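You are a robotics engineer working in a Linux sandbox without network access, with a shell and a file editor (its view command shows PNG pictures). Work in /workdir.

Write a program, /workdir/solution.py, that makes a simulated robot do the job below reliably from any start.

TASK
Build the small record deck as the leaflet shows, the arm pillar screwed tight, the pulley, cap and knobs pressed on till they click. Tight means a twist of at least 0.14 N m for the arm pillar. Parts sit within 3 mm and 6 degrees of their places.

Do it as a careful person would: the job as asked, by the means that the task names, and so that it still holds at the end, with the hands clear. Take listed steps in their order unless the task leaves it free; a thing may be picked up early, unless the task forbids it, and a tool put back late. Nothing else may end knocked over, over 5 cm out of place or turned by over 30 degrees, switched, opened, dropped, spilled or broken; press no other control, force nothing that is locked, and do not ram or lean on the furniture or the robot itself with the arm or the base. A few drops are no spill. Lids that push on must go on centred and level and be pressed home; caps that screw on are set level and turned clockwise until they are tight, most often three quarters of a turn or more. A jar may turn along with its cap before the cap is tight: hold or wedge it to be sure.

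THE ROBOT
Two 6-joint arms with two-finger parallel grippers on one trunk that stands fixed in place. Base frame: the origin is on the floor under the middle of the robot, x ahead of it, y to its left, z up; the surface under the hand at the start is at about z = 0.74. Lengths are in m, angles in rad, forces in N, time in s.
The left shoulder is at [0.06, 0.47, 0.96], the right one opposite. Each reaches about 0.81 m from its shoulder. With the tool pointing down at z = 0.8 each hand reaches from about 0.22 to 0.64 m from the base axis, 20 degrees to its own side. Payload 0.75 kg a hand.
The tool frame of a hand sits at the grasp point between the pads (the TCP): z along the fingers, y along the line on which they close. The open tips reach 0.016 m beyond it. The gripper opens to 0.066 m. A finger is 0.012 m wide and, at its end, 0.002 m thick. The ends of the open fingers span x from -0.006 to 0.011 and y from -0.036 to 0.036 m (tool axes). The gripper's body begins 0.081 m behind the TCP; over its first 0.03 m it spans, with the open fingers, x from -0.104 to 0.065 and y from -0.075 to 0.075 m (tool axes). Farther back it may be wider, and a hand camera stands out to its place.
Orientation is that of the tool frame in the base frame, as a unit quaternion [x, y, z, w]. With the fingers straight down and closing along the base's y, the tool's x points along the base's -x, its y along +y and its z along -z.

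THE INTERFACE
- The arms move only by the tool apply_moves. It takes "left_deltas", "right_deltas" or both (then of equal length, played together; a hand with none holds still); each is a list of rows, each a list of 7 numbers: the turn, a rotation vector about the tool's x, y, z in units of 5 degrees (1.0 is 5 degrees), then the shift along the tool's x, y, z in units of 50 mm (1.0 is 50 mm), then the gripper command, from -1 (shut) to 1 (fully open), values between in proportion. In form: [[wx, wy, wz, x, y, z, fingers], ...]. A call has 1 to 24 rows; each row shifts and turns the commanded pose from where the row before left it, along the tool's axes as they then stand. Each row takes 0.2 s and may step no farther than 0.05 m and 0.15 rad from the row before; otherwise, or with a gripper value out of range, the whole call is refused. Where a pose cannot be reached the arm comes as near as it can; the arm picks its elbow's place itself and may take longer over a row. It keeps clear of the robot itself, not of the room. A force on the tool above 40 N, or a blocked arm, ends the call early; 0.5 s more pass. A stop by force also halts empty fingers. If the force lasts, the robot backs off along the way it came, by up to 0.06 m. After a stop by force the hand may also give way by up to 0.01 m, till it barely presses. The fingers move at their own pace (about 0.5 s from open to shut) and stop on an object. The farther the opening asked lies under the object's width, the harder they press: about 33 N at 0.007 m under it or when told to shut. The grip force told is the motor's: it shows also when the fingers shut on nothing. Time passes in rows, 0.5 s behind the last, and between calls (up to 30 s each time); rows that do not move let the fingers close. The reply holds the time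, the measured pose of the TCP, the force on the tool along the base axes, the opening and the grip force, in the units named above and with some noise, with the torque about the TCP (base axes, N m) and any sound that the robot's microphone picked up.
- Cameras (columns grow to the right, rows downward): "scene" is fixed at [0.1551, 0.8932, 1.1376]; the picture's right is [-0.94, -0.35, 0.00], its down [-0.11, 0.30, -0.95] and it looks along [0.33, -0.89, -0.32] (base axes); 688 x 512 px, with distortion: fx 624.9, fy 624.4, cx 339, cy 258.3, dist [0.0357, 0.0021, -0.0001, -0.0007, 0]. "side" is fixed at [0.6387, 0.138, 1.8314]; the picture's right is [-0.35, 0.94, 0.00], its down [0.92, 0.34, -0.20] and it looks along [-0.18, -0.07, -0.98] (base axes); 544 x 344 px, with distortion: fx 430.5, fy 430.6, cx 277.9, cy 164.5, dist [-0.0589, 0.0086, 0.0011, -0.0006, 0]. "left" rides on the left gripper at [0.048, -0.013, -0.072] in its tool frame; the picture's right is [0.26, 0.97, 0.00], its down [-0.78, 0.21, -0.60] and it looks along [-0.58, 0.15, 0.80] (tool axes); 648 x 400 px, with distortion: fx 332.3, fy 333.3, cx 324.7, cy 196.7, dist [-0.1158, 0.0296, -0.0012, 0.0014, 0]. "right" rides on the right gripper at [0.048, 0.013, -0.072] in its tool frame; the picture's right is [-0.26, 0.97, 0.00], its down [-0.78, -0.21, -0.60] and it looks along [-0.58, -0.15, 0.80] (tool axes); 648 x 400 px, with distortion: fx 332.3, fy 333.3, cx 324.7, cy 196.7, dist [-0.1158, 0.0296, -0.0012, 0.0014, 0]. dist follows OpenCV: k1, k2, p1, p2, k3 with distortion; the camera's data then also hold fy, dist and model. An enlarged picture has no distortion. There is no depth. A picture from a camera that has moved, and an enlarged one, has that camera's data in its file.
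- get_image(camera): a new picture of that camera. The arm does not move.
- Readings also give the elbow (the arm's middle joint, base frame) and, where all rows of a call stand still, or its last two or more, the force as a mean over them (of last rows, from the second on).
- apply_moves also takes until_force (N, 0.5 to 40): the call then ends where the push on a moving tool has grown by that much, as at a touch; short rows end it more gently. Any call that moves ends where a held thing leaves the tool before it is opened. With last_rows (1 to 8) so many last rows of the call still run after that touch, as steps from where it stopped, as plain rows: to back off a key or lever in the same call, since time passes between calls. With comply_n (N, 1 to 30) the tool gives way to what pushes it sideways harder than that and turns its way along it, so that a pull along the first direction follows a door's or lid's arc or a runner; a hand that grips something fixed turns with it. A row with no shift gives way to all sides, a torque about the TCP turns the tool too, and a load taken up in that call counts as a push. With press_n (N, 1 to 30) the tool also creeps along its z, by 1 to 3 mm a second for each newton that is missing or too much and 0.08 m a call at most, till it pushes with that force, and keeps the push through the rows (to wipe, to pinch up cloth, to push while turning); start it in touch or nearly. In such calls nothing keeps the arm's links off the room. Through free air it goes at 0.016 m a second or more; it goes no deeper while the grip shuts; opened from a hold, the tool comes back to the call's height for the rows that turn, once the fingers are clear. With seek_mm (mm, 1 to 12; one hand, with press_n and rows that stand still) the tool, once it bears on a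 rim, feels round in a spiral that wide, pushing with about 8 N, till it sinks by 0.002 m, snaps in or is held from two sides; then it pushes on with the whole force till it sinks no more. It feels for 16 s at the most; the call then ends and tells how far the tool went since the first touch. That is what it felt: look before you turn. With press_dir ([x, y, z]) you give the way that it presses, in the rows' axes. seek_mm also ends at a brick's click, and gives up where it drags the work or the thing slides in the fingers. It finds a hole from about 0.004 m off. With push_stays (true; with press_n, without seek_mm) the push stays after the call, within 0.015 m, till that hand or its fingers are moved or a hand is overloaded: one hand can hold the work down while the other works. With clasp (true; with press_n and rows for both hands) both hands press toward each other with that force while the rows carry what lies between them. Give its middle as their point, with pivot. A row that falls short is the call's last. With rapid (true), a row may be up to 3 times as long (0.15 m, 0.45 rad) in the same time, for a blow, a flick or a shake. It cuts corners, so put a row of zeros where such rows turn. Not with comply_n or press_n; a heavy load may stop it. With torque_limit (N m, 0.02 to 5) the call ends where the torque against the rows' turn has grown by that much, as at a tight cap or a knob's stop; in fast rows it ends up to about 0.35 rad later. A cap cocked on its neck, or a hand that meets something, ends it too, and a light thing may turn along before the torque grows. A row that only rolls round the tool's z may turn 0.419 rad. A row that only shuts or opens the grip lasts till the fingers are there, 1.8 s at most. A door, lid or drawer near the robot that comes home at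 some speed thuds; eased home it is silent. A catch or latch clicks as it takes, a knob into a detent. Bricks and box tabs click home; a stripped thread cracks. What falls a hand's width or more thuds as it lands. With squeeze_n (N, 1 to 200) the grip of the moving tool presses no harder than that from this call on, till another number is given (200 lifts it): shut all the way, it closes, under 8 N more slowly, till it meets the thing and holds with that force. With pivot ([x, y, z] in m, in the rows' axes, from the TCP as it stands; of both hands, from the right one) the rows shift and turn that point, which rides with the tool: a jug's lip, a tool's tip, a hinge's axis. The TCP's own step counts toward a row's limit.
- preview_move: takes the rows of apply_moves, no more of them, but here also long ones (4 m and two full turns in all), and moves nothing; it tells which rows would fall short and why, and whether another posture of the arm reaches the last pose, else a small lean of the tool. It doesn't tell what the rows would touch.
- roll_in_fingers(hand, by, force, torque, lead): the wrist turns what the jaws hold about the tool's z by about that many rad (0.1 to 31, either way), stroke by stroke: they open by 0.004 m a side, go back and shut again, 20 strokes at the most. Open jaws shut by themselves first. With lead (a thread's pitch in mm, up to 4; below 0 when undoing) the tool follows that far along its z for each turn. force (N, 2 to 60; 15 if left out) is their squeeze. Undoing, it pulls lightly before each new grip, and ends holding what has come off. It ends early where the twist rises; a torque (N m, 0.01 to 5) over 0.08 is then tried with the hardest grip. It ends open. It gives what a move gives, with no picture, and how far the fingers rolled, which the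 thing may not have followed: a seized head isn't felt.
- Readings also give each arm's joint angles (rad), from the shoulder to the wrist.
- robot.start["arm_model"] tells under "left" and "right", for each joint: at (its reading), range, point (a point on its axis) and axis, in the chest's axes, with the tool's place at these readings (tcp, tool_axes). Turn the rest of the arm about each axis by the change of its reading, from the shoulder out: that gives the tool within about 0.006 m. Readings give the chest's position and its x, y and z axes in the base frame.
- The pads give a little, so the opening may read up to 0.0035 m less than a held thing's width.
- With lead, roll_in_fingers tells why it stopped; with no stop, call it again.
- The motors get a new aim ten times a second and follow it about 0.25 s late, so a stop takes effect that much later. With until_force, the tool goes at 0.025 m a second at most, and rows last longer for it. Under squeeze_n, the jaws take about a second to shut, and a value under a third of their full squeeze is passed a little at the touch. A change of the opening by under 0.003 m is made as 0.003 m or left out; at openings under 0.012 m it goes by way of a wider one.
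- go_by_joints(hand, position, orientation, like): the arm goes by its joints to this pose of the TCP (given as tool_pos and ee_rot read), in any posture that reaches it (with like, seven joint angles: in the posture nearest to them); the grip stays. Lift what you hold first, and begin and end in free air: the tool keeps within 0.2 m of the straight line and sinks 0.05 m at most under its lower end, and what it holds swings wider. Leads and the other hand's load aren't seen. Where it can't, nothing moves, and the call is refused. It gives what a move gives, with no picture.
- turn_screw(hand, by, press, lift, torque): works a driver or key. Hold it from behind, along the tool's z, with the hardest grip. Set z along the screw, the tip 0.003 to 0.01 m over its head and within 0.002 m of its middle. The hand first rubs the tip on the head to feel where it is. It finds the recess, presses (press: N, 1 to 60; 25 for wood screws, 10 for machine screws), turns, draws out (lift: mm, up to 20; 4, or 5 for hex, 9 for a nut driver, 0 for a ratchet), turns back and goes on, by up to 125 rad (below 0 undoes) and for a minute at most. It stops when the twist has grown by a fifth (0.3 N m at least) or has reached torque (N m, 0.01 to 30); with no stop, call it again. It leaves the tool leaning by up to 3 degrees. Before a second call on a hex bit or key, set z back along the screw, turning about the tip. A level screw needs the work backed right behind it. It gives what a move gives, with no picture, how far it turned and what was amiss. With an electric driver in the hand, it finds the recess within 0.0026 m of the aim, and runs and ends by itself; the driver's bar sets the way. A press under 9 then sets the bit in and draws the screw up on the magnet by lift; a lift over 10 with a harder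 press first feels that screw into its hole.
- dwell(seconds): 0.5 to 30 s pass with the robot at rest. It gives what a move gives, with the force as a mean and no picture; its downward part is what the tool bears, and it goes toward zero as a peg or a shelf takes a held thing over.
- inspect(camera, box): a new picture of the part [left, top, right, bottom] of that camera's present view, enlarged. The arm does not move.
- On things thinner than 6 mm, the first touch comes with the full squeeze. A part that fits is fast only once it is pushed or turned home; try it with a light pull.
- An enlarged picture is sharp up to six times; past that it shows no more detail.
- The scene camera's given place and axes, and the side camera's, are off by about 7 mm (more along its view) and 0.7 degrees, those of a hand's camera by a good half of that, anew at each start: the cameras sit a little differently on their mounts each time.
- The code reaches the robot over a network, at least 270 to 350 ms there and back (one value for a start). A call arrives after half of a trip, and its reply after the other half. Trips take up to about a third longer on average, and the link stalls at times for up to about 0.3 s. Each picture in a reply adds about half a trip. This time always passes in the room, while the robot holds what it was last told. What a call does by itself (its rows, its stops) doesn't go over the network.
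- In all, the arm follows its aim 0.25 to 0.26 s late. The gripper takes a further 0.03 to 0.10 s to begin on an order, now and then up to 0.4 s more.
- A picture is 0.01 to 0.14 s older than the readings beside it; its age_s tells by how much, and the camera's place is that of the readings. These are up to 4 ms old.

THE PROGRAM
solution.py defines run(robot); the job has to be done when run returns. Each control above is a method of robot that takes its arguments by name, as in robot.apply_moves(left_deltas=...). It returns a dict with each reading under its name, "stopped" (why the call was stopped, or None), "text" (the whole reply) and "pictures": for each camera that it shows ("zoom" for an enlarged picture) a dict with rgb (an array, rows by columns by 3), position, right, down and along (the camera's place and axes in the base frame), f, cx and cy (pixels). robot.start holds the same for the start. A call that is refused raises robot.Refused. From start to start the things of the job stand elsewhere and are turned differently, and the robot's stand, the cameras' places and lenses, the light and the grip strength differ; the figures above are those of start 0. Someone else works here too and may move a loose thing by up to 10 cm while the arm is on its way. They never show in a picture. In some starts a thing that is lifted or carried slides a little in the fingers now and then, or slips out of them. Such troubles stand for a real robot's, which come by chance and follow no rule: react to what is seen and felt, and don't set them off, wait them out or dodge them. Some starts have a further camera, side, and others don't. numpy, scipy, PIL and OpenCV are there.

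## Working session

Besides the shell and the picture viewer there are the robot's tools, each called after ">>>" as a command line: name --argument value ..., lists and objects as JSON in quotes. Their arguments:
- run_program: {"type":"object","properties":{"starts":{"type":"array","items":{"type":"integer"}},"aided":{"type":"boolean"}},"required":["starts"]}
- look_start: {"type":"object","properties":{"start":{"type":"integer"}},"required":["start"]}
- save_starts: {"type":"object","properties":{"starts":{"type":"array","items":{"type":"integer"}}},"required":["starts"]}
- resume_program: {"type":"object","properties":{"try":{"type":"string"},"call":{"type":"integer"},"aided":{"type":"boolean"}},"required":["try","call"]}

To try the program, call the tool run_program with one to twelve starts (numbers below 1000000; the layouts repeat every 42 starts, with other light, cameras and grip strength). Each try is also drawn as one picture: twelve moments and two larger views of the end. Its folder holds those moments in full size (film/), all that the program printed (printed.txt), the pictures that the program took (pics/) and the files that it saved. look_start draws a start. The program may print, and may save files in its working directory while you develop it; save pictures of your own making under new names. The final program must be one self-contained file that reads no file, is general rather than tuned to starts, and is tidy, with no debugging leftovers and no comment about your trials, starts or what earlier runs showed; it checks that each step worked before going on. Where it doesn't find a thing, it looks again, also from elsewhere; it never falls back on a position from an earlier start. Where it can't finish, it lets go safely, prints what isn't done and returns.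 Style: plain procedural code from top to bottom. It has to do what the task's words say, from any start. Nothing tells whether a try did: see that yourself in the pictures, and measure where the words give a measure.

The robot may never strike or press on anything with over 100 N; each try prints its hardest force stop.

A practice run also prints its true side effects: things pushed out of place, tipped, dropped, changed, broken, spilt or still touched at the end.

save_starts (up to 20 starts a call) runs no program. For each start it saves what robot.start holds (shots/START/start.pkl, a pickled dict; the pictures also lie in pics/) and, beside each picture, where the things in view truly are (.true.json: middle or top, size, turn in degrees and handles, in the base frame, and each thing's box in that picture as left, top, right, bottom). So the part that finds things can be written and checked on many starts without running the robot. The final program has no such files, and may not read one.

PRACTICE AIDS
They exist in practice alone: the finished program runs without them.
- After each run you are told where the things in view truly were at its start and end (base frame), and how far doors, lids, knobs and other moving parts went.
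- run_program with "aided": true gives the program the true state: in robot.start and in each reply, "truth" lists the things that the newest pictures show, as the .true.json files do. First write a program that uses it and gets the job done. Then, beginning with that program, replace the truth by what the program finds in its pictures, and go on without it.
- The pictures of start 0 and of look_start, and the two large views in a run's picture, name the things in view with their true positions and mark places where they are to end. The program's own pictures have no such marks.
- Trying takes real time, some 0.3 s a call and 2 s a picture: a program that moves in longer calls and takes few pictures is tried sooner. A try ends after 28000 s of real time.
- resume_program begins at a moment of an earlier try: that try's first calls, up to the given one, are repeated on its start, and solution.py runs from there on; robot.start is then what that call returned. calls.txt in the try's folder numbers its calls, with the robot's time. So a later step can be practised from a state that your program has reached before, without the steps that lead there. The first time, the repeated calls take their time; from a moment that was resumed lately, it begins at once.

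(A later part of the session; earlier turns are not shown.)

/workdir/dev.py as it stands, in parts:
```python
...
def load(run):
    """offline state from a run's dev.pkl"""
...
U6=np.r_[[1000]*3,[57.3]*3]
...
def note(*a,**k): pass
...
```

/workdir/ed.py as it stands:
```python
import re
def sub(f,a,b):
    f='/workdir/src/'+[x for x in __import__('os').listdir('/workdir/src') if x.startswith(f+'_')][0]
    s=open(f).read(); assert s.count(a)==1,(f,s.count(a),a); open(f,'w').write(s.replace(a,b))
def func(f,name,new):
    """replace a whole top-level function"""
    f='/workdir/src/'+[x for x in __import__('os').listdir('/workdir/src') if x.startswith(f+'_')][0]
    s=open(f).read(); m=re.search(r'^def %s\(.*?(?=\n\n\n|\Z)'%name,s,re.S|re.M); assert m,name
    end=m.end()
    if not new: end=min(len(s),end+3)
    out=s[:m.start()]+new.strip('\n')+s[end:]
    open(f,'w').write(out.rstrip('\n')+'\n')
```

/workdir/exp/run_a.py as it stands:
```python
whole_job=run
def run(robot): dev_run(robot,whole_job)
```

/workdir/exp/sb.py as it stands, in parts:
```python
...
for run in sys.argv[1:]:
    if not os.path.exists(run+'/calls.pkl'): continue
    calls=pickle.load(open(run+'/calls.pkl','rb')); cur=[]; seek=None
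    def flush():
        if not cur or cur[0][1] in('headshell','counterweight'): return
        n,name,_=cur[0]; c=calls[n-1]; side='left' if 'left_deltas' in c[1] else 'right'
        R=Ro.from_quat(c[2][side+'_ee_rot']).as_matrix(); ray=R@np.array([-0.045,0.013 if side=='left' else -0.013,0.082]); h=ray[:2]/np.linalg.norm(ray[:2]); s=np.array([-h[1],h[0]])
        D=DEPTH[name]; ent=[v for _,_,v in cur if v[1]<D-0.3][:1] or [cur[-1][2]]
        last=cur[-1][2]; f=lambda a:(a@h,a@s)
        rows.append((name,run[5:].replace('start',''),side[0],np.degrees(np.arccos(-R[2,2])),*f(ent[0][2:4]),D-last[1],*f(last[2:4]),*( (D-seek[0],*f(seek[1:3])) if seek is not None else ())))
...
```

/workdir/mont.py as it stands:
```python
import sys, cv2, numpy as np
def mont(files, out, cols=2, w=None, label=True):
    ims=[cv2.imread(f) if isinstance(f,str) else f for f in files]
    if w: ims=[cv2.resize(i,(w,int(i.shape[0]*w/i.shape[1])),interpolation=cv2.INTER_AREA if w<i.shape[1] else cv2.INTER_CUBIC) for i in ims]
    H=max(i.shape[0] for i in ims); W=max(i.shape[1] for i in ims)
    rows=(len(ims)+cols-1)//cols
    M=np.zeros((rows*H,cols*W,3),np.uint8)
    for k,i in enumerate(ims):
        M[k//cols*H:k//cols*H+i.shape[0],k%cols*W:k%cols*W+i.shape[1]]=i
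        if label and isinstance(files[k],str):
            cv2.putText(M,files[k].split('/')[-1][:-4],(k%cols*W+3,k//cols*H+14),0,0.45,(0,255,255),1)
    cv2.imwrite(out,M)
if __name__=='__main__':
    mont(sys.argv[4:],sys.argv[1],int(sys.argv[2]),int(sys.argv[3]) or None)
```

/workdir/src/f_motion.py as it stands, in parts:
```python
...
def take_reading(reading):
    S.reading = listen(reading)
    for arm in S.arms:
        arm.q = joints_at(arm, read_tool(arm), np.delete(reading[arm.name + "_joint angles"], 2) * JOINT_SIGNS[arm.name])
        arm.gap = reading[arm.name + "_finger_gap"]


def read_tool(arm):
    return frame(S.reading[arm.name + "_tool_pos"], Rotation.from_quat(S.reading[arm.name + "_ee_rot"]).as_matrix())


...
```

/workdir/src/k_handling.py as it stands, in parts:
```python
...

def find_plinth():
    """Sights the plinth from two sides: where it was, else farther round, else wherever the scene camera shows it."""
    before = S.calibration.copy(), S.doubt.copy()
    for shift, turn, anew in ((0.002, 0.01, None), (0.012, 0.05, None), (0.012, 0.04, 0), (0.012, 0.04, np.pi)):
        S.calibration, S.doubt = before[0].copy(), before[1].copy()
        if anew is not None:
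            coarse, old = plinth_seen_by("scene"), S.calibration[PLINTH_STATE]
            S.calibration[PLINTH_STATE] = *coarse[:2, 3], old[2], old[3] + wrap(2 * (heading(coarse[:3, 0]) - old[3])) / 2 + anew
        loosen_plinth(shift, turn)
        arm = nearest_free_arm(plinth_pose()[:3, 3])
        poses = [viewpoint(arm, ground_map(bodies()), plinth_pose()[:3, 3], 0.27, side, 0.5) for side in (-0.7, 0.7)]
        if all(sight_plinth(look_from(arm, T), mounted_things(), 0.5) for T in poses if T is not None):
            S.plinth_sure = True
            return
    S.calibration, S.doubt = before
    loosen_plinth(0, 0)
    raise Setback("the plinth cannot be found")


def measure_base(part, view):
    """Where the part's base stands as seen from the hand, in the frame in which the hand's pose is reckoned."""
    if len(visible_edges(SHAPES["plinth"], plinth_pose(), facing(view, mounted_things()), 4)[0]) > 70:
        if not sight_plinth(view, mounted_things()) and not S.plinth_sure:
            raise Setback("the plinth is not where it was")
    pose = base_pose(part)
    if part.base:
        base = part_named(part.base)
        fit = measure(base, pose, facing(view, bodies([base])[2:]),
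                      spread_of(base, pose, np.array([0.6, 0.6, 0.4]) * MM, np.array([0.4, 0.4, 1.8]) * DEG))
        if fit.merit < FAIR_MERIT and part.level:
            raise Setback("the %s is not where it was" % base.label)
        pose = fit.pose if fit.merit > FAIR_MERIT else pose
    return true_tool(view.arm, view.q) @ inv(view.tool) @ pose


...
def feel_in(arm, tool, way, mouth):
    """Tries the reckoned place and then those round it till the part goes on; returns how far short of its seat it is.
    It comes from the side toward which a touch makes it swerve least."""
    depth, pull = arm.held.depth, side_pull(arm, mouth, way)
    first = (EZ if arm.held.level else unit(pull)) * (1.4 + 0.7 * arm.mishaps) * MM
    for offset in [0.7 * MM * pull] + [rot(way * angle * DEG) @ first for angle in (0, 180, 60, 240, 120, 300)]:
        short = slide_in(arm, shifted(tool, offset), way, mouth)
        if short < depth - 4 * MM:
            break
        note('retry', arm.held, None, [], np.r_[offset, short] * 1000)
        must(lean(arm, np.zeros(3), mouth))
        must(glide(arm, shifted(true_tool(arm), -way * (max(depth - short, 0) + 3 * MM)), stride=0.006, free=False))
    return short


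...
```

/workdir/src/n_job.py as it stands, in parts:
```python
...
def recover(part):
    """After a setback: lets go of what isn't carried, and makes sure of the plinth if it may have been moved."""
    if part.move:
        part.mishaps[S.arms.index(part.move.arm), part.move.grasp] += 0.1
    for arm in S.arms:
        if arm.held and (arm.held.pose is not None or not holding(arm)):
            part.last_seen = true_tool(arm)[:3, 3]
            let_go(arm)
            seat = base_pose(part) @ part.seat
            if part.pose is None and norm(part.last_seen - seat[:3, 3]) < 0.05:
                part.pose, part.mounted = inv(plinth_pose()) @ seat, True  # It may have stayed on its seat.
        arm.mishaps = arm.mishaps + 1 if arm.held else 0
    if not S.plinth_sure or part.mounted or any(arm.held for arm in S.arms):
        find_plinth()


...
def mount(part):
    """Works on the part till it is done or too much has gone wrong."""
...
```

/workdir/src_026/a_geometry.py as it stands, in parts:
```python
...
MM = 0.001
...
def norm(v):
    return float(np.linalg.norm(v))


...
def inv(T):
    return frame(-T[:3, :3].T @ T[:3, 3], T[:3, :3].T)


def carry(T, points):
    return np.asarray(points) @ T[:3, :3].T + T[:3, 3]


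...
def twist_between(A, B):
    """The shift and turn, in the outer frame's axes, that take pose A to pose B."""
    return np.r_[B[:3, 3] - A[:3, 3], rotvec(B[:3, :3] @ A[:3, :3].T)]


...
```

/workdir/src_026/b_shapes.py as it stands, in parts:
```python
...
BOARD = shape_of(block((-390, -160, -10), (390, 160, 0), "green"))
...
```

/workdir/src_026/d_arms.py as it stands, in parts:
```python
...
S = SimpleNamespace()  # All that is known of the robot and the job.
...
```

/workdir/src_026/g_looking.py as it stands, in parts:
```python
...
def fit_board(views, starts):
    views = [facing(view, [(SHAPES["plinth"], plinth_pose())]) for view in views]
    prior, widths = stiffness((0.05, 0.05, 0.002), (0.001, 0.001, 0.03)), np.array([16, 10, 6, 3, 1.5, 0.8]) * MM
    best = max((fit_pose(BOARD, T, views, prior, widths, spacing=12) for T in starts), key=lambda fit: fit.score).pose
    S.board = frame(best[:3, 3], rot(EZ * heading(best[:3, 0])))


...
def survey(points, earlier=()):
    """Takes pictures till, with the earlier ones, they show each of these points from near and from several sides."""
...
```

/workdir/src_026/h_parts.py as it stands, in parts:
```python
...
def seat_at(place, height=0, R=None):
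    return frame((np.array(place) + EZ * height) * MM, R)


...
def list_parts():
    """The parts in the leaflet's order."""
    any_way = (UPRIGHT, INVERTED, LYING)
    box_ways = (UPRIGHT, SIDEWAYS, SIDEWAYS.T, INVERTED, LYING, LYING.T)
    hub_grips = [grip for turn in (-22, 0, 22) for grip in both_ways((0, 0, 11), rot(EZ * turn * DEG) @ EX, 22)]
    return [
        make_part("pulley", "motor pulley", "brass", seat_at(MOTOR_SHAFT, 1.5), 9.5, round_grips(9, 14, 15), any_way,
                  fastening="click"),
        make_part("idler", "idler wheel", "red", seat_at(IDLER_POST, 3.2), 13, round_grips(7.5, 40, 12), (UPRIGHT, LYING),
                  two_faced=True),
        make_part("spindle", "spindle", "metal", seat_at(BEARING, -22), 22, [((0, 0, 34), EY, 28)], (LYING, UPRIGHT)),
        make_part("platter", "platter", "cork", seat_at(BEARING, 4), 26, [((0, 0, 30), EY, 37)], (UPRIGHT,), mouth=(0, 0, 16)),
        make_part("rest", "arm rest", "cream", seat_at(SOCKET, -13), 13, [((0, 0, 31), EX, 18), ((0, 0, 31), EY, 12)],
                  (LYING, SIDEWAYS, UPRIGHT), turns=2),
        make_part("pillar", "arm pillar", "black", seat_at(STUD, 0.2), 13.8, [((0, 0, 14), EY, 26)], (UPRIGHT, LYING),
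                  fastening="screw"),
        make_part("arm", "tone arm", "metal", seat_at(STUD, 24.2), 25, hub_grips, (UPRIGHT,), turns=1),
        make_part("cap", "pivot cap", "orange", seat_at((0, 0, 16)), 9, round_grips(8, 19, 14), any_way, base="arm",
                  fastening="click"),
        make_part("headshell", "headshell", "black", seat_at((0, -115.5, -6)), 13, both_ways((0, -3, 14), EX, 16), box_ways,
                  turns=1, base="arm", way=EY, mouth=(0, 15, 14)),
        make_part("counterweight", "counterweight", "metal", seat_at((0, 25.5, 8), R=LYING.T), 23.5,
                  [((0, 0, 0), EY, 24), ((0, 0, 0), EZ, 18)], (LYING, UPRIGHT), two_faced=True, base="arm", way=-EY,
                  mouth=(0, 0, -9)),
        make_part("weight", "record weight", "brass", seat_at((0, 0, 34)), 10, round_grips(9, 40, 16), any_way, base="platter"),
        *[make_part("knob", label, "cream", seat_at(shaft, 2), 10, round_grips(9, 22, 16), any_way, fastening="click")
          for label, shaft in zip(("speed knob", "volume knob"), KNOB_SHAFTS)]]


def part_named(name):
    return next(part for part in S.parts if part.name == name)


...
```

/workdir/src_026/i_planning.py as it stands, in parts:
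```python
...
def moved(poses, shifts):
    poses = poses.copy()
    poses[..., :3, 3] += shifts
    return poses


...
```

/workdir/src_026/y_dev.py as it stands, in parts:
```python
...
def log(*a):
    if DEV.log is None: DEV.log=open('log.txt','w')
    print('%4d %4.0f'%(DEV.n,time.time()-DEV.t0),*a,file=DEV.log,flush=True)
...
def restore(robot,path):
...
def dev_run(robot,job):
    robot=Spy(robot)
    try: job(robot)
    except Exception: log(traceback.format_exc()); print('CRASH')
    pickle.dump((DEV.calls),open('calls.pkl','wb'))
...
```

```bash
cd /workdir && python3 - <<'E'
import re,glob,pickle,os,numpy as np
from scipy.spatial.transform import Rotation as Ro
DEPTH=dict(headshell=13,counterweight=23.5)
for run in sorted(glob.glob('runs/02[256]_*')):
    out=[];cur=None
    for l in open(run+'/log.txt'):
        m=re.match(r'\s*(\d+)\s+\d+ #\d+ (\w+) (\w+)\s+(.*)',l)
        if m and m[2]=='slide' and m[3] in DEPTH:
            v=np.array(m[4].strip('[]\n ').split(),float)
            if cur!=m[3]: out.append('\n   '+m[3][:4]); cur=m[3]
            out.append('%.0f/%.0f:%.1f'%(DEPTH[cur]-v[1],v[1]-v[0],v[4]))
    print(run[5:],' '.join(out)[:420])
E
```

```text
022_start0 
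   head 1/2:-4.2 1/5:-4.8 1/2:-0.9 1/5:-1.1 0/2:0.2 1/5:0.0 1/2:-1.5 1/5:-1.3 -3/5:-2.2 3/-0:0.6 6/-0:0.8 11/1:0.4 15/1:0.2 
   coun 1/1:1.1 1/5:1.4 2/1:0.7 4/2:0.7 11/1:1.7 17/1:2.1 24/0:1.7 24/3:1.7
022_start17 
   head -1/3:-1.3 -0/6:-0.8 -1/3:1.7 -0/6:1.8 -1/3:1.8 -1/7:2.1 -1/3:0.7 -1/7:2.0 1/2:0.8 5/1:1.5 11/1:2.0 13/3:2.3 
   coun 2/1:0.6 5/1:0.4 10/2:0.4 16/2:0.2 22/2:-0.1 24/2:0.0
022_start2 
   head 1/2:0.0 1/5:1.1 1/2:1.4 5/1:2.0 12/0:2.9 15/1:3.6 1/2:1.0 6/0:-0.3 12/-0:-0.3 15/1:0.2 
   coun -1/4:-0.3 0/2:0.8 6/-0:-0.6 13/-0:-0.4 17/1:-0.4 24/1:-0.3 24/2:-0.3
022_start4 
   head 1/1:0.5 2/4:0.8 -0/3:0.4 2/4:0.1 -0/3:0.9 2/4:1.0 -1/3:0.4 1/5:0.8 2/1:-1.1 2/4:-1.1 0/2:0.6 2/4:0.1 -0/3:1.6 2/4:0.9 1/1:0.6 1/5:1.3 -1/4:0.3 1/1:-0.5 1/5:-0.1 0/2:0.2 1/5:0.7 1/2:-0.0 1/5:1.4 -0/3:0.9 3/3:0.1 9/0:0.8 15/0:0.7 15/1:0.7 
   coun 1/1:3.0 3/3:2.0 6/4:0.5 16/-0:-0.1 22/0:-0.0 27/-0:-0.4 2/1:1.7 2/4:0.8 -1/4:0.3 1/2:0.9 2/4:-0.8 -3/6:-2.0 -2/4:-0.0 0/2:0.5 2/4:-1.0 0/2:0.7 2/4:1.0 3/-0:0.1 7/-1:
022_start8 
   head 3/-0:0.4 6/-0:0.8 13/-0:0.7 14/2:1.4 
   coun 2/1:0.5 6/0:0.5 12/-0:0.1 18/0:-0.2 24/0:-0.6 24/2:-0.7
025_start1 
   head 0/-1:0.9 0/1:-0.4 4/-0:1.5 5/0:1.9 11/1:1.6 12/4:-0.7 
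   coun -1/1:0.9 -1/2:-0.5 -0/2:0.8 2/2:0.1 5/1:-0.4 12/-0:0.8 17/1:0.9 23/1:0.7 23/3:0.8
025_start10 
025_start11 
   head 1/-0:-0.6 2/1:0.2 6/-1:-0.6 13/-1:-1.0 15/1:0.2 15/3:0.7 
   coun -0/0:-0.1 2/0:0.6 3/1:0.4 5/1:-0.1 11/1:0.1 18/0:0.3 23/1:-0.1 24/2:0.1
025_start12 
   head -1/1:-0.5 1/1:-0.5 2/2:-1.2 2/4:-1.7 -1/1:-0.1 2/0:-0.5 2/2:-0.8 3/4:-1.3 3/5:-2.3 0/-0:0.6 1/1:-0.2 2/2:-0.7 3/4:-1.6 -0/1:-0.1 1/1:-0.3 3/2:-1.1 2/4:-1.7 0/1:0.3 1/1:-1.3 2/3:-1.6 2/4:-2.2 -1/1:-0.4 1/0:-0.8 2/1:-0.5 3/3:-0.9 3/5:-3.2 -1/1:-0.1 1/1:-0.8 3/2:-1.0 2/4:-0.7 1/-0:0.8 2/1:-0.4 2/3:-0.8 2/5:-1.6 -0/0:-0.3 2/0:-0.3 2/2:-0.5 2/4:-1.2 0/1:0.2 2/2:-0.6 2/4:-0.7 -2/1:-1.0 1/0:0.1 2/1:-0.6 2/3:-1.0 2/
025_start5 
   head 1/0:-0.3 1/2:0.1 1/4:0.5 -2/2:0.3 -0/1:0.2 -1/1:-0.0 1/2:-0.1 1/4:0.1 -1/1:-0.5 1/1:0.4 1/3:1.5 1/5:2.6 -0/1:-0.9 -1/1:-0.0 1/2:0.2 1/4:0.7 -3/2:0.2 1/0:0.2 2/1:1.5 5/1:1.2 10/1:1.3 15/1:1.3 15/3:1.4 
   coun 0/2:-0.9 2/2:-1.1 4/1:-0.8 11/1:-0.2 16/1:-0.6 22/1:-0.7 25/2:-0.6
025_start6 
   head -1/2:0.3 2/1:1.3 5/-0:1.3 11/0:1.9 15/1:1.9 15/3:2.1 
   coun -1/1:-0.5 0/2:-0.2 -2/2:-2.6 -1/2:-0.6 2/1:2.3 3/1:1.4 6/1:1.0 12/1:0.6 19/0:0.4 24/1:0.2 26/1:0.1 26/3:-0.2
025_start7 
025_start9 
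   head 1/-0:0.2 1/2:0.6 0/4:0.9 -1/2:0.5 1/1:0.8 1/3:0.5 5/1:1.5 10/2:2.7 14/2:2.9 
   coun 1/0:-0.1 3/0:-0.2 6/-1:-0.7 10/2:-1.3 18/0:-1.3 23/1:-1.5 25/2:-1.1
026_start12 
   head -0/1:-0.1 -0/3:-0.4 0/5:-0.7 -1/1:-1.3 -1/1:0.3 0/1:-0.3 -0/4:-1.1 -1/1:-1.4 0/-0:-1.0 -0/1:-0.1 2/0:-0.2 5/0:-0.6 10/1:-1.2 14/2:-3.0 
   coun 1/-0:0.9 4/-0:1.0 6/-0:0.8 12/-0:1.0 18/-0:1.1 24/0:0.9 24/3:1.3
026_start13 
026_start3 
   head -0/1:-0.4 0/2:-0.2 0/4:0.4 -1/1:-0.1 0/2:-0.0 0/3:0.0 -0/1:0.0 0/2:0.5 0/4:-0.1 -0/0:-0.1 0/2:0.0 0/4:0.1 0/0:-0.2 0/2:0.1 0/4:1.1 -1/2:-0.4 0/2:-0.5 3/2:0.6 6/0:1.2 13/-0:1.6 14/2:2.0 
   coun -1/1:-1.3 0/1:-0.5 3/1:-0.1 6/-0:0.2 12/0:0.3 18/-0:-0.1 24/1:-0.5 24/2:-0.2
026_start7 
   head -0/1:-0.2 -1/1:-1.6 -0/1:1.6 -0/1:0.4 1/1:3.3 3/2:1.0 7/-0:0.6 13/0:3.1 14/2:3.4 
   coun 1/-1:-0.1 2/1:-0.1 5/-0:-0.6 11/0:-0.3 16/1:-0.3 23/-0:0.1 23/3:0.7
```

```bash
cd /workdir && cat > exp/lv.py <<'E'
# lv.py RUN...: level insertions: where (side, up; mm from the reckoned place) each try stalled or went in
import re,glob,pickle,os,sys,numpy as np
from scipy.spatial.transform import Rotation as Ro
DEPTH=dict(headshell=13,counterweight=23.5)
for run in sys.argv[1:]:
    if not os.path.exists(run+'/calls.pkl'): continue
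    calls=pickle.load(open(run+'/calls.pkl','rb')); groups=[]; cur=None
    for l in open(run+'/log.txt'):
        m=re.match(r'\s*(\d+)\s+\d+ #\d+ (\w+) (\w+)\s+(.*)',l)
        if not m: continue
        if m[2]=='slide' and m[3] in DEPTH:
            if cur is None: cur=[]; groups.append((m[3],cur))
            cur.append((int(m[1]),np.array(m[4].strip('[]\n ').split(),float)))
        elif m[2]!='close': cur=None
    for name,g in groups:
        D=DEPTH[name]; c=calls[g[0][0]-1]; side='left' if 'left_deltas' in c[1] else 'right'
        yaw=[t['yaw'] for cc in calls[:g[0][0]] for t in cc[2].get('truth') or [] if 'tone' in t['name']][-1]
        way=Ro.from_euler('z',yaw,degrees=True).apply([0,1,0])*(1 if name=='headshell' else -1)
        R=Ro.from_quat(c[2][side+'_ee_rot']).as_matrix(); ray=R@np.array([-0.045,0.013 if side=='left' else -0.013,0.082]); ray/=np.linalg.norm(ray)
        sd=np.cross(way,[0,0,1]); k=0; out=[]; inn=False
        for i,(n,v) in enumerate(g):
            off=np.zeros(3) if k==0 else Ro.from_rotvec(way*np.radians([0,180,60,240,120,300][(k-1)%6])).apply([0,0,1.5])
            p=off-v[2:5]
            if D-v[1]>4 and not inn: inn=True; out.append('IN(%.1f,%.1f)<-(%.1f,%.1f)'%(p@sd,p[2],*prev))
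            if not inn and v[1]-v[0]>3.5: out.append('%.0f(%.1f,%.1f)'%(D-v[1],p@sd,p[2])); k+=1
            prev=(p@sd,p[2])
        out_=np.array(c[2][side+'_tool_pos'])-[0.06,0.47 if side=='left' else -0.47,0]; out_[2]=0; out_/=np.linalg.norm(out_)
        print(run[5:].replace('start',''),name[:4],side[0],'rad %.1f ray(%.1f,%.1f,%.1f)'%(way@out_,ray@way,ray@sd,ray[2]),' '.join(out))
E
python3 exp/lv.py runs/02[256]_*
```

```text
022_0 head r rad -0.6 ray(0.4,0.2,-0.9) 1(0.4,4.8) 1(0.8,2.6) 1(0.9,-1.5) 1(1.5,2.0) -3(-3.4,1.4) IN(2.7,-1.6)<-(2.0,-1.3)
022_0 coun r rad 0.4 ray(0.5,0.2,-0.9) 1(-0.4,-1.4) IN(-0.9,0.8)<-(0.3,0.8)
022_17 head r rad 0.6 ray(-0.5,-0.1,-0.9) -0(-4.3,0.8) -0(-0.2,-0.3) -1(0.2,-3.6) -1(0.5,-1.2) IN(-0.0,-2.2)<-(-0.6,-1.6)
022_17 coun r rad -0.8 ray(-0.7,0.1,-0.7) IN(0.9,-0.4)<-(0.7,-0.6)
022_2 head r rad 0.8 ray(0.4,0.2,-0.9) 1(-0.4,-1.1) IN(0.3,-0.5)<-(0.3,0.1)
022_2 head r rad 0.8 ray(0.5,0.2,-0.9) IN(0.1,0.3)<-(0.2,-1.0)
022_2 coun r rad -0.9 ray(-0.4,-0.2,-0.9) -1(0.6,0.3) IN(-0.3,2.0)<-(0.5,0.7)
022_4 head r rad 0.8 ray(0.3,0.1,-0.9) 2(-2.3,-0.8) 2(-2.4,1.4) 2(0.2,-2.5) 1(2.6,-0.1) 2(-3.8,0.4) 2(0.8,-0.9) 2(0.1,-0.1)
022_4 head r rad 0.8 ray(0.3,0.1,-0.9) 1(-3.3,-1.3) -1(0.5,1.2) 1(-2.6,-1.4) 1(1.8,0.0) 1(-2.9,-2.1) IN(2.7,-1.5)<-(2.4,-0.8)
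022_4 coun r rad -0.9 ray(0.1,0.2,-1.0) IN(-7.2,-0.5)<-(-5.1,-2.0)
022_4 coun r rad -0.9 ray(-0.8,-0.1,-0.6) 2(-4.4,-0.8) -1(0.5,1.2) 2(-0.1,-0.7) -3(1.3,2.8) -2(-1.3,-0.7) 2(2.4,0.3) 2(-0.6,-0.2)
022_4 coun r rad -0.9 ray(-0.8,-0.0,-0.6) IN(0.5,0.1)<-(0.6,-0.1)
022_8 head r rad 0.8 ray(0.3,0.1,-1.0) IN(0.3,-0.8)<-(0.2,-0.4)
022_8 coun r rad -0.9 ray(-0.6,-0.2,-0.8) IN(-0.2,-0.5)<-(0.7,-0.5)
025_1 head l rad -0.9 ray(-0.8,0.1,-0.6) IN(-0.8,-1.9)<-(-0.6,-1.5)
025_1 coun r rad 0.3 ray(-0.0,-0.7,-0.7) IN(0.6,0.4)<-(0.8,-0.1)
025_11 head l rad 0.8 ray(0.8,-0.1,-0.6) IN(-0.9,0.6)<-(-0.6,-0.2)
025_11 coun r rad 0.5 ray(0.5,0.1,-0.9) IN(-2.6,0.1)<-(-1.7,-0.4)
025_12 head l rad -0.6 ray(0.1,-0.1,-1.0) 2(1.5,1.7) 3(2.0,3.8) 3(1.4,0.1) 2(2.6,2.4) 2(-1.4,1.4) 3(2.9,2.4) 2(-1.4,1.4)
025_12 head l rad -0.6 ray(0.1,-0.1,-1.0) 2(4.2,1.6) 2(0.3,2.7) 2(1.5,-0.8) 2(2.2,3.0) 2(-0.3,1.0) 2(2.5,0.3) 2(-0.2,3.3)
025_12 head l rad -0.6 ray(0.1,-0.1,-1.0) 2(0.7,3.2) 2(0.3,2.6) 2(1.1,-0.8) 2(1.8,3.5) 2(1.2,1.4) 2(2.6,1.2) 2(0.5,4.8)
025_12 head l rad -0.6 ray(0.7,-0.1,-0.7) IN(-1.7,0.1)<-(-1.0,-0.2)
025_5 head r rad 0.7 ray(0.4,0.1,-0.9) 1(-2.2,-0.5) 1(-1.0,1.4) 1(-0.9,-4.1) 1(0.3,0.1) IN(0.1,-2.0)<-(0.0,-2.3)
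025_5 coun r rad -0.8 ray(-0.6,-0.0,-0.8) IN(-0.3,0.8)<-(0.0,1.1)
025_6 head r rad 0.8 ray(0.5,0.2,-0.8) IN(0.7,-1.3)<-(0.8,-1.3)
025_6 coun r rad -0.9 ray(0.3,0.3,-0.9) IN(-0.7,-1.0)<-(-0.7,-1.4)
025_9 head r rad 0.7 ray(0.3,0.2,-0.9) 0(-1.0,-0.9) IN(0.3,0.0)<-(-0.1,1.0)
025_9 coun r rad -0.8 ray(-0.5,-0.2,-0.8) IN(0.8,0.7)<-(0.2,0.2)
026_12 head l rad -0.6 ray(-0.5,0.1,-0.9) 0(1.4,0.7) -0(0.0,2.6) IN(-1.1,-0.9)<-(-0.5,-1.3)
026_12 coun r rad 0.8 ray(0.6,-0.4,-0.7) IN(0.1,-0.8)<-(0.5,-1.0)
026_3 head r rad 0.8 ray(-0.5,-0.2,-0.9) 0(-2.0,-0.4) 0(-0.8,1.6) 0(-2.2,-1.6) 0(-0.0,-0.4) IN(-0.6,-2.0)<-(-1.1,-1.3)
026_3 coun r rad -0.9 ray(-0.6,0.1,-0.8) IN(0.5,-0.2)<-(0.2,0.1)
026_7 head r rad 0.5 ray(0.2,-0.1,-1.0) IN(-2.9,-0.6)<-(-1.6,-1.0)
026_7 coun l rad 0.6 ray(0.6,-0.6,-0.5) IN(-0.2,0.6)<-(-0.7,0.1)
```

```bash
cd /workdir && python3 - <<'E'
from ed import *
sub('h','seat_at((0, -115.5, -6))','seat_at((0, -115.5, -6.8))')
sub('k','for offset in [0.7 * MM * pull] +','for offset in [0.4 * MM * pull / max(norm(pull), 0.6)] +')
sub('k','''def measure_base(part, view):''','''def find_board():
    """Fits the board afresh; if it has been shoved, what lies loose on it has gone along."""
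    before = S.board
    fit_board(survey(carry(before, BOARD.corners[1::2])), [before])
    note('board', None, None, [], twist_between(before, S.board) * U6)
    for part in S.parts:
        if part.pose is not None and not part.mounted:
            part.pose = S.board @ inv(before) @ part.pose


def measure_base(part, view):''')
sub('g','''        for arm in S.arms:
            for turn in (-0.8, 0, 0.8) if norm((target - arm.shoulder)[:2]) < 0.72 else ():''','''        for arm in S.arms:
            for turn in (-0.8, 0, 0.8) if norm((target - arm.shoulder)[:2]) < 0.72 and not arm.held else ():''')
sub('n','''    if not S.plinth_sure or part.mounted or any(arm.held for arm in S.arms):
        find_plinth()
''','''    find_plinth()
    find_board()
''')
sub('n','''and makes sure of the plinth if it may have been moved."""''','''and makes sure where the plinth and the board stand."""''')
E
cat > /tmp/t.py <<'E'
from dev import *
print(BOARD.corners[1::2])
E
./py /tmp/t.py; ls exp | tr '\n' ' '; cat mk; grep -l restore exp/*.py | tail -3 | xargs tail -n 12
```

```text
[[-0.39 -0.16  0.  ]
 [-0.39  0.16  0.  ]
 [ 0.39 -0.16  0.  ]
 [ 0.39  0.16  0.  ]]
b1.py b2.py c1.py c2.py c3.py calls.py cl.py d1.py d2.py d3.py d4.py d5.py d6.py d7.py f1.py f2.py f3.py f4.py fr3.py fr4.py fr5.py fr6.py fr7.py fric.py fric2.py g1.py g2.py ih.py ih2.py j1.py j2.py k1.py k2.py lv.py mem.py o1.py old p1.py pl1.py pl2.py pl3.py pr.py press1.py press2.py pull.py r1.py r2.py reach.py reach2.py rp.py run_a.py run_fric.py run_fric2.py run_servo.py run_survey.py sb.py sl.py t1.py t2.py ta.py tr.py v1.py v2.py #!/bin/bash
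# mk [extra.py]: builds solution.py from the sources; with an argument adds the dev hooks and that file
cd /workdir
if [ -n "$1" ]; then cat src/[a-w]_*.py src/y_dev.py "$@" > solution.py; else cat src/[a-w]_*.py > solution.py; fi
python3 -m pyflakes solution.py 2>/dev/null | head; python3 -c "import ast;ast.parse(open('solution.py').read())"; wc -l solution.py
==> exp/press1.py <==
        tool=frame(top-R@tip,R); arm.opening=0; go(arm,shifted(tool,EZ*0.02)); glide(arm,shifted(tool,EZ*0.001),stride=0.005)
        out=unit((top-arm.shoulder)*(1,1,0)); side=np.cross(EZ,out); B=np.array([out,side,EZ])
        def show(tag):
            rec.append((arm.name,tilt,arm.q,arm.aim,arm.lag,force_on(arm),np.array(S.reading[arm.name+'_moment']),tip))
            log(tag,'F',B@force_on(arm),'tip',B@(carry(true_tool(arm),tip)-top)*1000,'strain',((arm.q-arm.aim-arm.lag)*1000).round(),'q',((arm.q-q0)*1000).round())
        q0=arm.q; show('free')
        for f in (5,10,20,28,20): lean(arm,-EZ*f,tip); show('f%d'%f)
        base=arm.aim.copy()
        for j,seq in ((4,(15,30,45,15,-15,-30,-45,0)),(2,(8,16,-8,-16,0)),(0,(15,30,-15,-30,0))):
            for d in seq: command(arm,[base+np.eye(6)[j]*d*0.001]); show('j%d %d'%(j,d))
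        glide(arm,shifted(tool,EZ*0.03),free=False)
    pickle.dump(rec,open('rec.pkl','wb'))

==> exp/press2.py <==
    p0=carry(true_tool(arm),tip); fr=2; way=1; log('lag',arm.lag*1000)
    for fz in (10,15,20,25,29):
        for k in range(7):
            d=B@(carry(true_tool(arm),tip)-p0)*1000
            ok=lean(arm,out*fr-side*d[1]*1.0-EZ*fz,tip); show('fz %d fr %d'%(fz,fr))
            d=B@(carry(true_tool(arm),tip)-p0)*1000
            if S.clicks>c0 or not ok: break
            if d[0]*way>0.8: way=-way; fr+=way*6; break
            fr+=way*3
        if S.clicks>c0 or not ok: break
    lean(arm,np.zeros(3),tip); show('relaxed')
    glide(arm,shifted(tool,EZ*0.02),free=False); show('up')

==> exp/pull.py <==
def run(robot):
    robot=Spy(robot); restore(robot,'/workdir/runs/022_start8/ck_8headshell.pkl')
    part=part_named('cap'); part.done=False
    try:
        move=plan_pick(part); grip(part,move); arm=move.arm
        for f in (1,2,3,4,6,8,10,13,16,20):
            lean(arm,EZ*f,np.zeros(3))
            log('pull',f,true_tool(arm)[2,3]*1000,force_on(arm),[(t['centre'],t['tilt']) for t in true_of('cap')+true_of('plinth')])
            if true_of('cap')[0]['centre'][2]>0.842: break
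    except Exception: log(traceback.format_exc())
```

```bash
cd /workdir && cat > exp/res.py <<'E'
def job(robot):
    restore(robot,'/workdir/runs/026_start7/ck_1idler.pkl')
    mount(part_named('idler'))
    recover(part_named('spindle'))
    mount(part_named('spindle'))
def run(robot): dev_run(robot,job)
E
./mk exp/res.py
```

```text
2537 solution.py
```

>>> resume_program --try "026_start7" --call 131 --aided true

```text
start 7: the program ran to its end; ended at 508 s after 105 calls; force stops 0; side effects: none; picture: runs/027_start7/film.png
truly, at the start (base frame, m): deck plinth middle [0.489, -0.043, 0.776], turned -4.0 degrees; idler wheel middle [0.36, 0.228, 0.756], turned -90.0 degrees; platter spindle middle [0.338, 0.341, 0.785], turned 33.0 degrees; deck platter middle [0.519, 0.257, 0.767], turned 151.0 degrees; record weight middle [0.534, -0.371, 0.758], turned 170.0 degrees; arm rest middle [0.422, -0.367, 0.776], turned -90.0 degrees; tone arm middle [0.506, -0.228, 0.77], turned -90.0 degrees; counterweight middle [0.381, -0.368, 0.762], turned 47.0 degrees; headshell middle [0.526, -0.316, 0.76], turned -3.0 degrees; motor pulley middle [0.327, 0.122, 0.757], turned 173.0 degrees; arm pillar middle [0.46, -0.305, 0.763], turned 171.0 degrees; pivot cap middle [0.582, -0.28, 0.757], turned 77.0 degrees; deck knob middle [0.298, -0.384, 0.751], turned -76.0 degrees; deck knob middle [0.589, -0.319, 0.758], turned 112.0 degrees; record deck parts board middle [0.469, -0.033, 0.756], turned -90.0 degrees
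truly, at the end (base frame, m): deck plinth middle [0.489, -0.043, 0.776], turned -4.0 degrees; idler wheel middle [0.427, 0.011, 0.795], turned -154.0 degrees; platter spindle middle [0.464, -0.033, 0.799], turned 60.0 degrees; deck platter middle [0.519, 0.257, 0.767], turned 151.0 degrees; record weight middle [0.534, -0.371, 0.758], turned 170.0 degrees; arm rest middle [0.422, -0.367, 0.776], turned -90.0 degrees; tone arm middle [0.506, -0.228, 0.77], turned -90.0 degrees; counterweight middle [0.381, -0.368, 0.762], turned 47.0 degrees; headshell middle [0.526, -0.316, 0.76], turned -3.0 degrees; motor pulley middle [0.415, -0.016, 0.795], turned 162.0 degrees; arm pillar middle [0.458, -0.304, 0.763], turned 149.0 degrees; pivot cap middle [0.582, -0.28, 0.757], turned 77.0 degrees; deck knob middle [0.298, -0.384, 0.751], turned -76.0 degrees; deck knob middle [0.589, -0.319, 0.758], turned 112.0 degrees; record deck parts board middle [0.469, -0.033, 0.756], turned -90.0 degrees; record deck leaflet middle [0.788, -0.14, 0.873], turned -82.0 degrees
```

```bash
cd /workdir && grep -v "close plinth" runs/027_start7/log.txt | sed -E 's/ +/ /g; s/np.float64//g' | cut -c1-130 | grep -v "plinth plinth\|measure"
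```

```text
 136 326 #1 examine idler merit 0.80 edge 0.87 n 740 at [362.23 228.45 758.07] axis [0. 0. 1.] 
 136 327 #2 plan idler ('left', 10, (0.19), (0.21))
 142 337 #7 closed idler [38.9 0.49 0.88 1.39]
 152 361 #18 slide idler [13.71 14.61 0.24 0.21 -0. -4.3 5.5 0.9 ]
 153 363 #19 slide idler [11.71 11.32 0.06 0.37 -0. -2.9 4.6 1.7 ]
 154 367 #20 slide idler [ 9.32 11.23 -0.25 0.49 0. -1.6 2.3 5.3 ]
 155 371 #21 slide idler [ 7.32 11.22 -0.4 0.5 0. 2.5 0.3 14.6 ]
 156 376 #22 slide idler [ 5.32 10.92 -0.67 0.57 0. 0.1 0.1 15.3 ]
 156 376 #23 retry idler [-0.19 0.24 0. 10.92]
 161 390 #27 slide idler [13.41 12.92 0.48 -0.48 -0. 7.5 -9.3 -2.1 ]
 162 392 #28 slide idler [10.92 11.9 0.32 -0.09 -0. 8.1 -8.7 -1.2 ]
 163 396 #29 slide idler [ 8.92 11.7 0.13 0.23 -0. 5.5 -7.1 0. ]
 164 399 #30 slide idler [ 6.92 10.99 -0.48 0.45 0. 7.2 -8.6 2.3 ]
 165 402 #31 slide idler [ 4.92 8.3 -0.61 0.33 0. 8.1 -8. 1.5 ]
 166 407 #32 slide idler [-1.08 1.1 -0.89 0.58 0. 7.3 -8. 2.9 ]
 167 411 #33 slide idler [-3. 0. -0.81 0.6 0. 4.8 -4.8 2.7 ]
 173 424 #36 seated idler [-66.04 48.74 3.21]
 173 424 #37 error idler [0.01 0.56 0.27]
 195 479 #48 board plinth [-1.95 -0.65 0.29 0. 0. 0.14]
 199 489 #49 examine spindle merit 0.67 edge 0.78 n 522 at [339.55 342.02 786.24] axis [-0. 0. 1.] 
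 199 489 #50 plan spindle ('left', 25, (0.13), (0.27))
 206 506 #56 closed spindle [27. 0.48 -0.23 -0.2 ]
 222 541 #72 slide spindle [20.2 19.4 0.56 0.18 0. 4.3 -6.5 0.3 ]
 223 545 #73 slide spindle [17.4 18.1 0.63 -0.29 -0. 3.4 -4.2 0.6 ]
 224 548 #74 slide spindle [15.4 16.59 0.22 0.07 0. 2. -3.5 0.7 ]
 225 552 #75 slide spindle [ 9.4 12.01 0.18 -0.02 -0. 1.8 -1.9 1.1 ]
 226 556 #76 slide spindle [ 3.4 6.21 0.36 0.31 0. 2.2 -4.3 1.6 ]
 227 560 #77 slide spindle [-2.6 0.1 0.38 0.22 0. 0.8 -1.5 2.9 ]
 228 564 #78 slide spindle [-3. 0. 0.04 0.48 0. 0.7 -1.6 7.9 ]
 236 590 #81 seated spindle [-24.94 8.52 -22.13]
 236 590 #82 error spindle [-0.13 0.39 0.46]
```

```bash
cd /workdir && ./mk exp/run_a.py
```

```text
2533 solution.py
```

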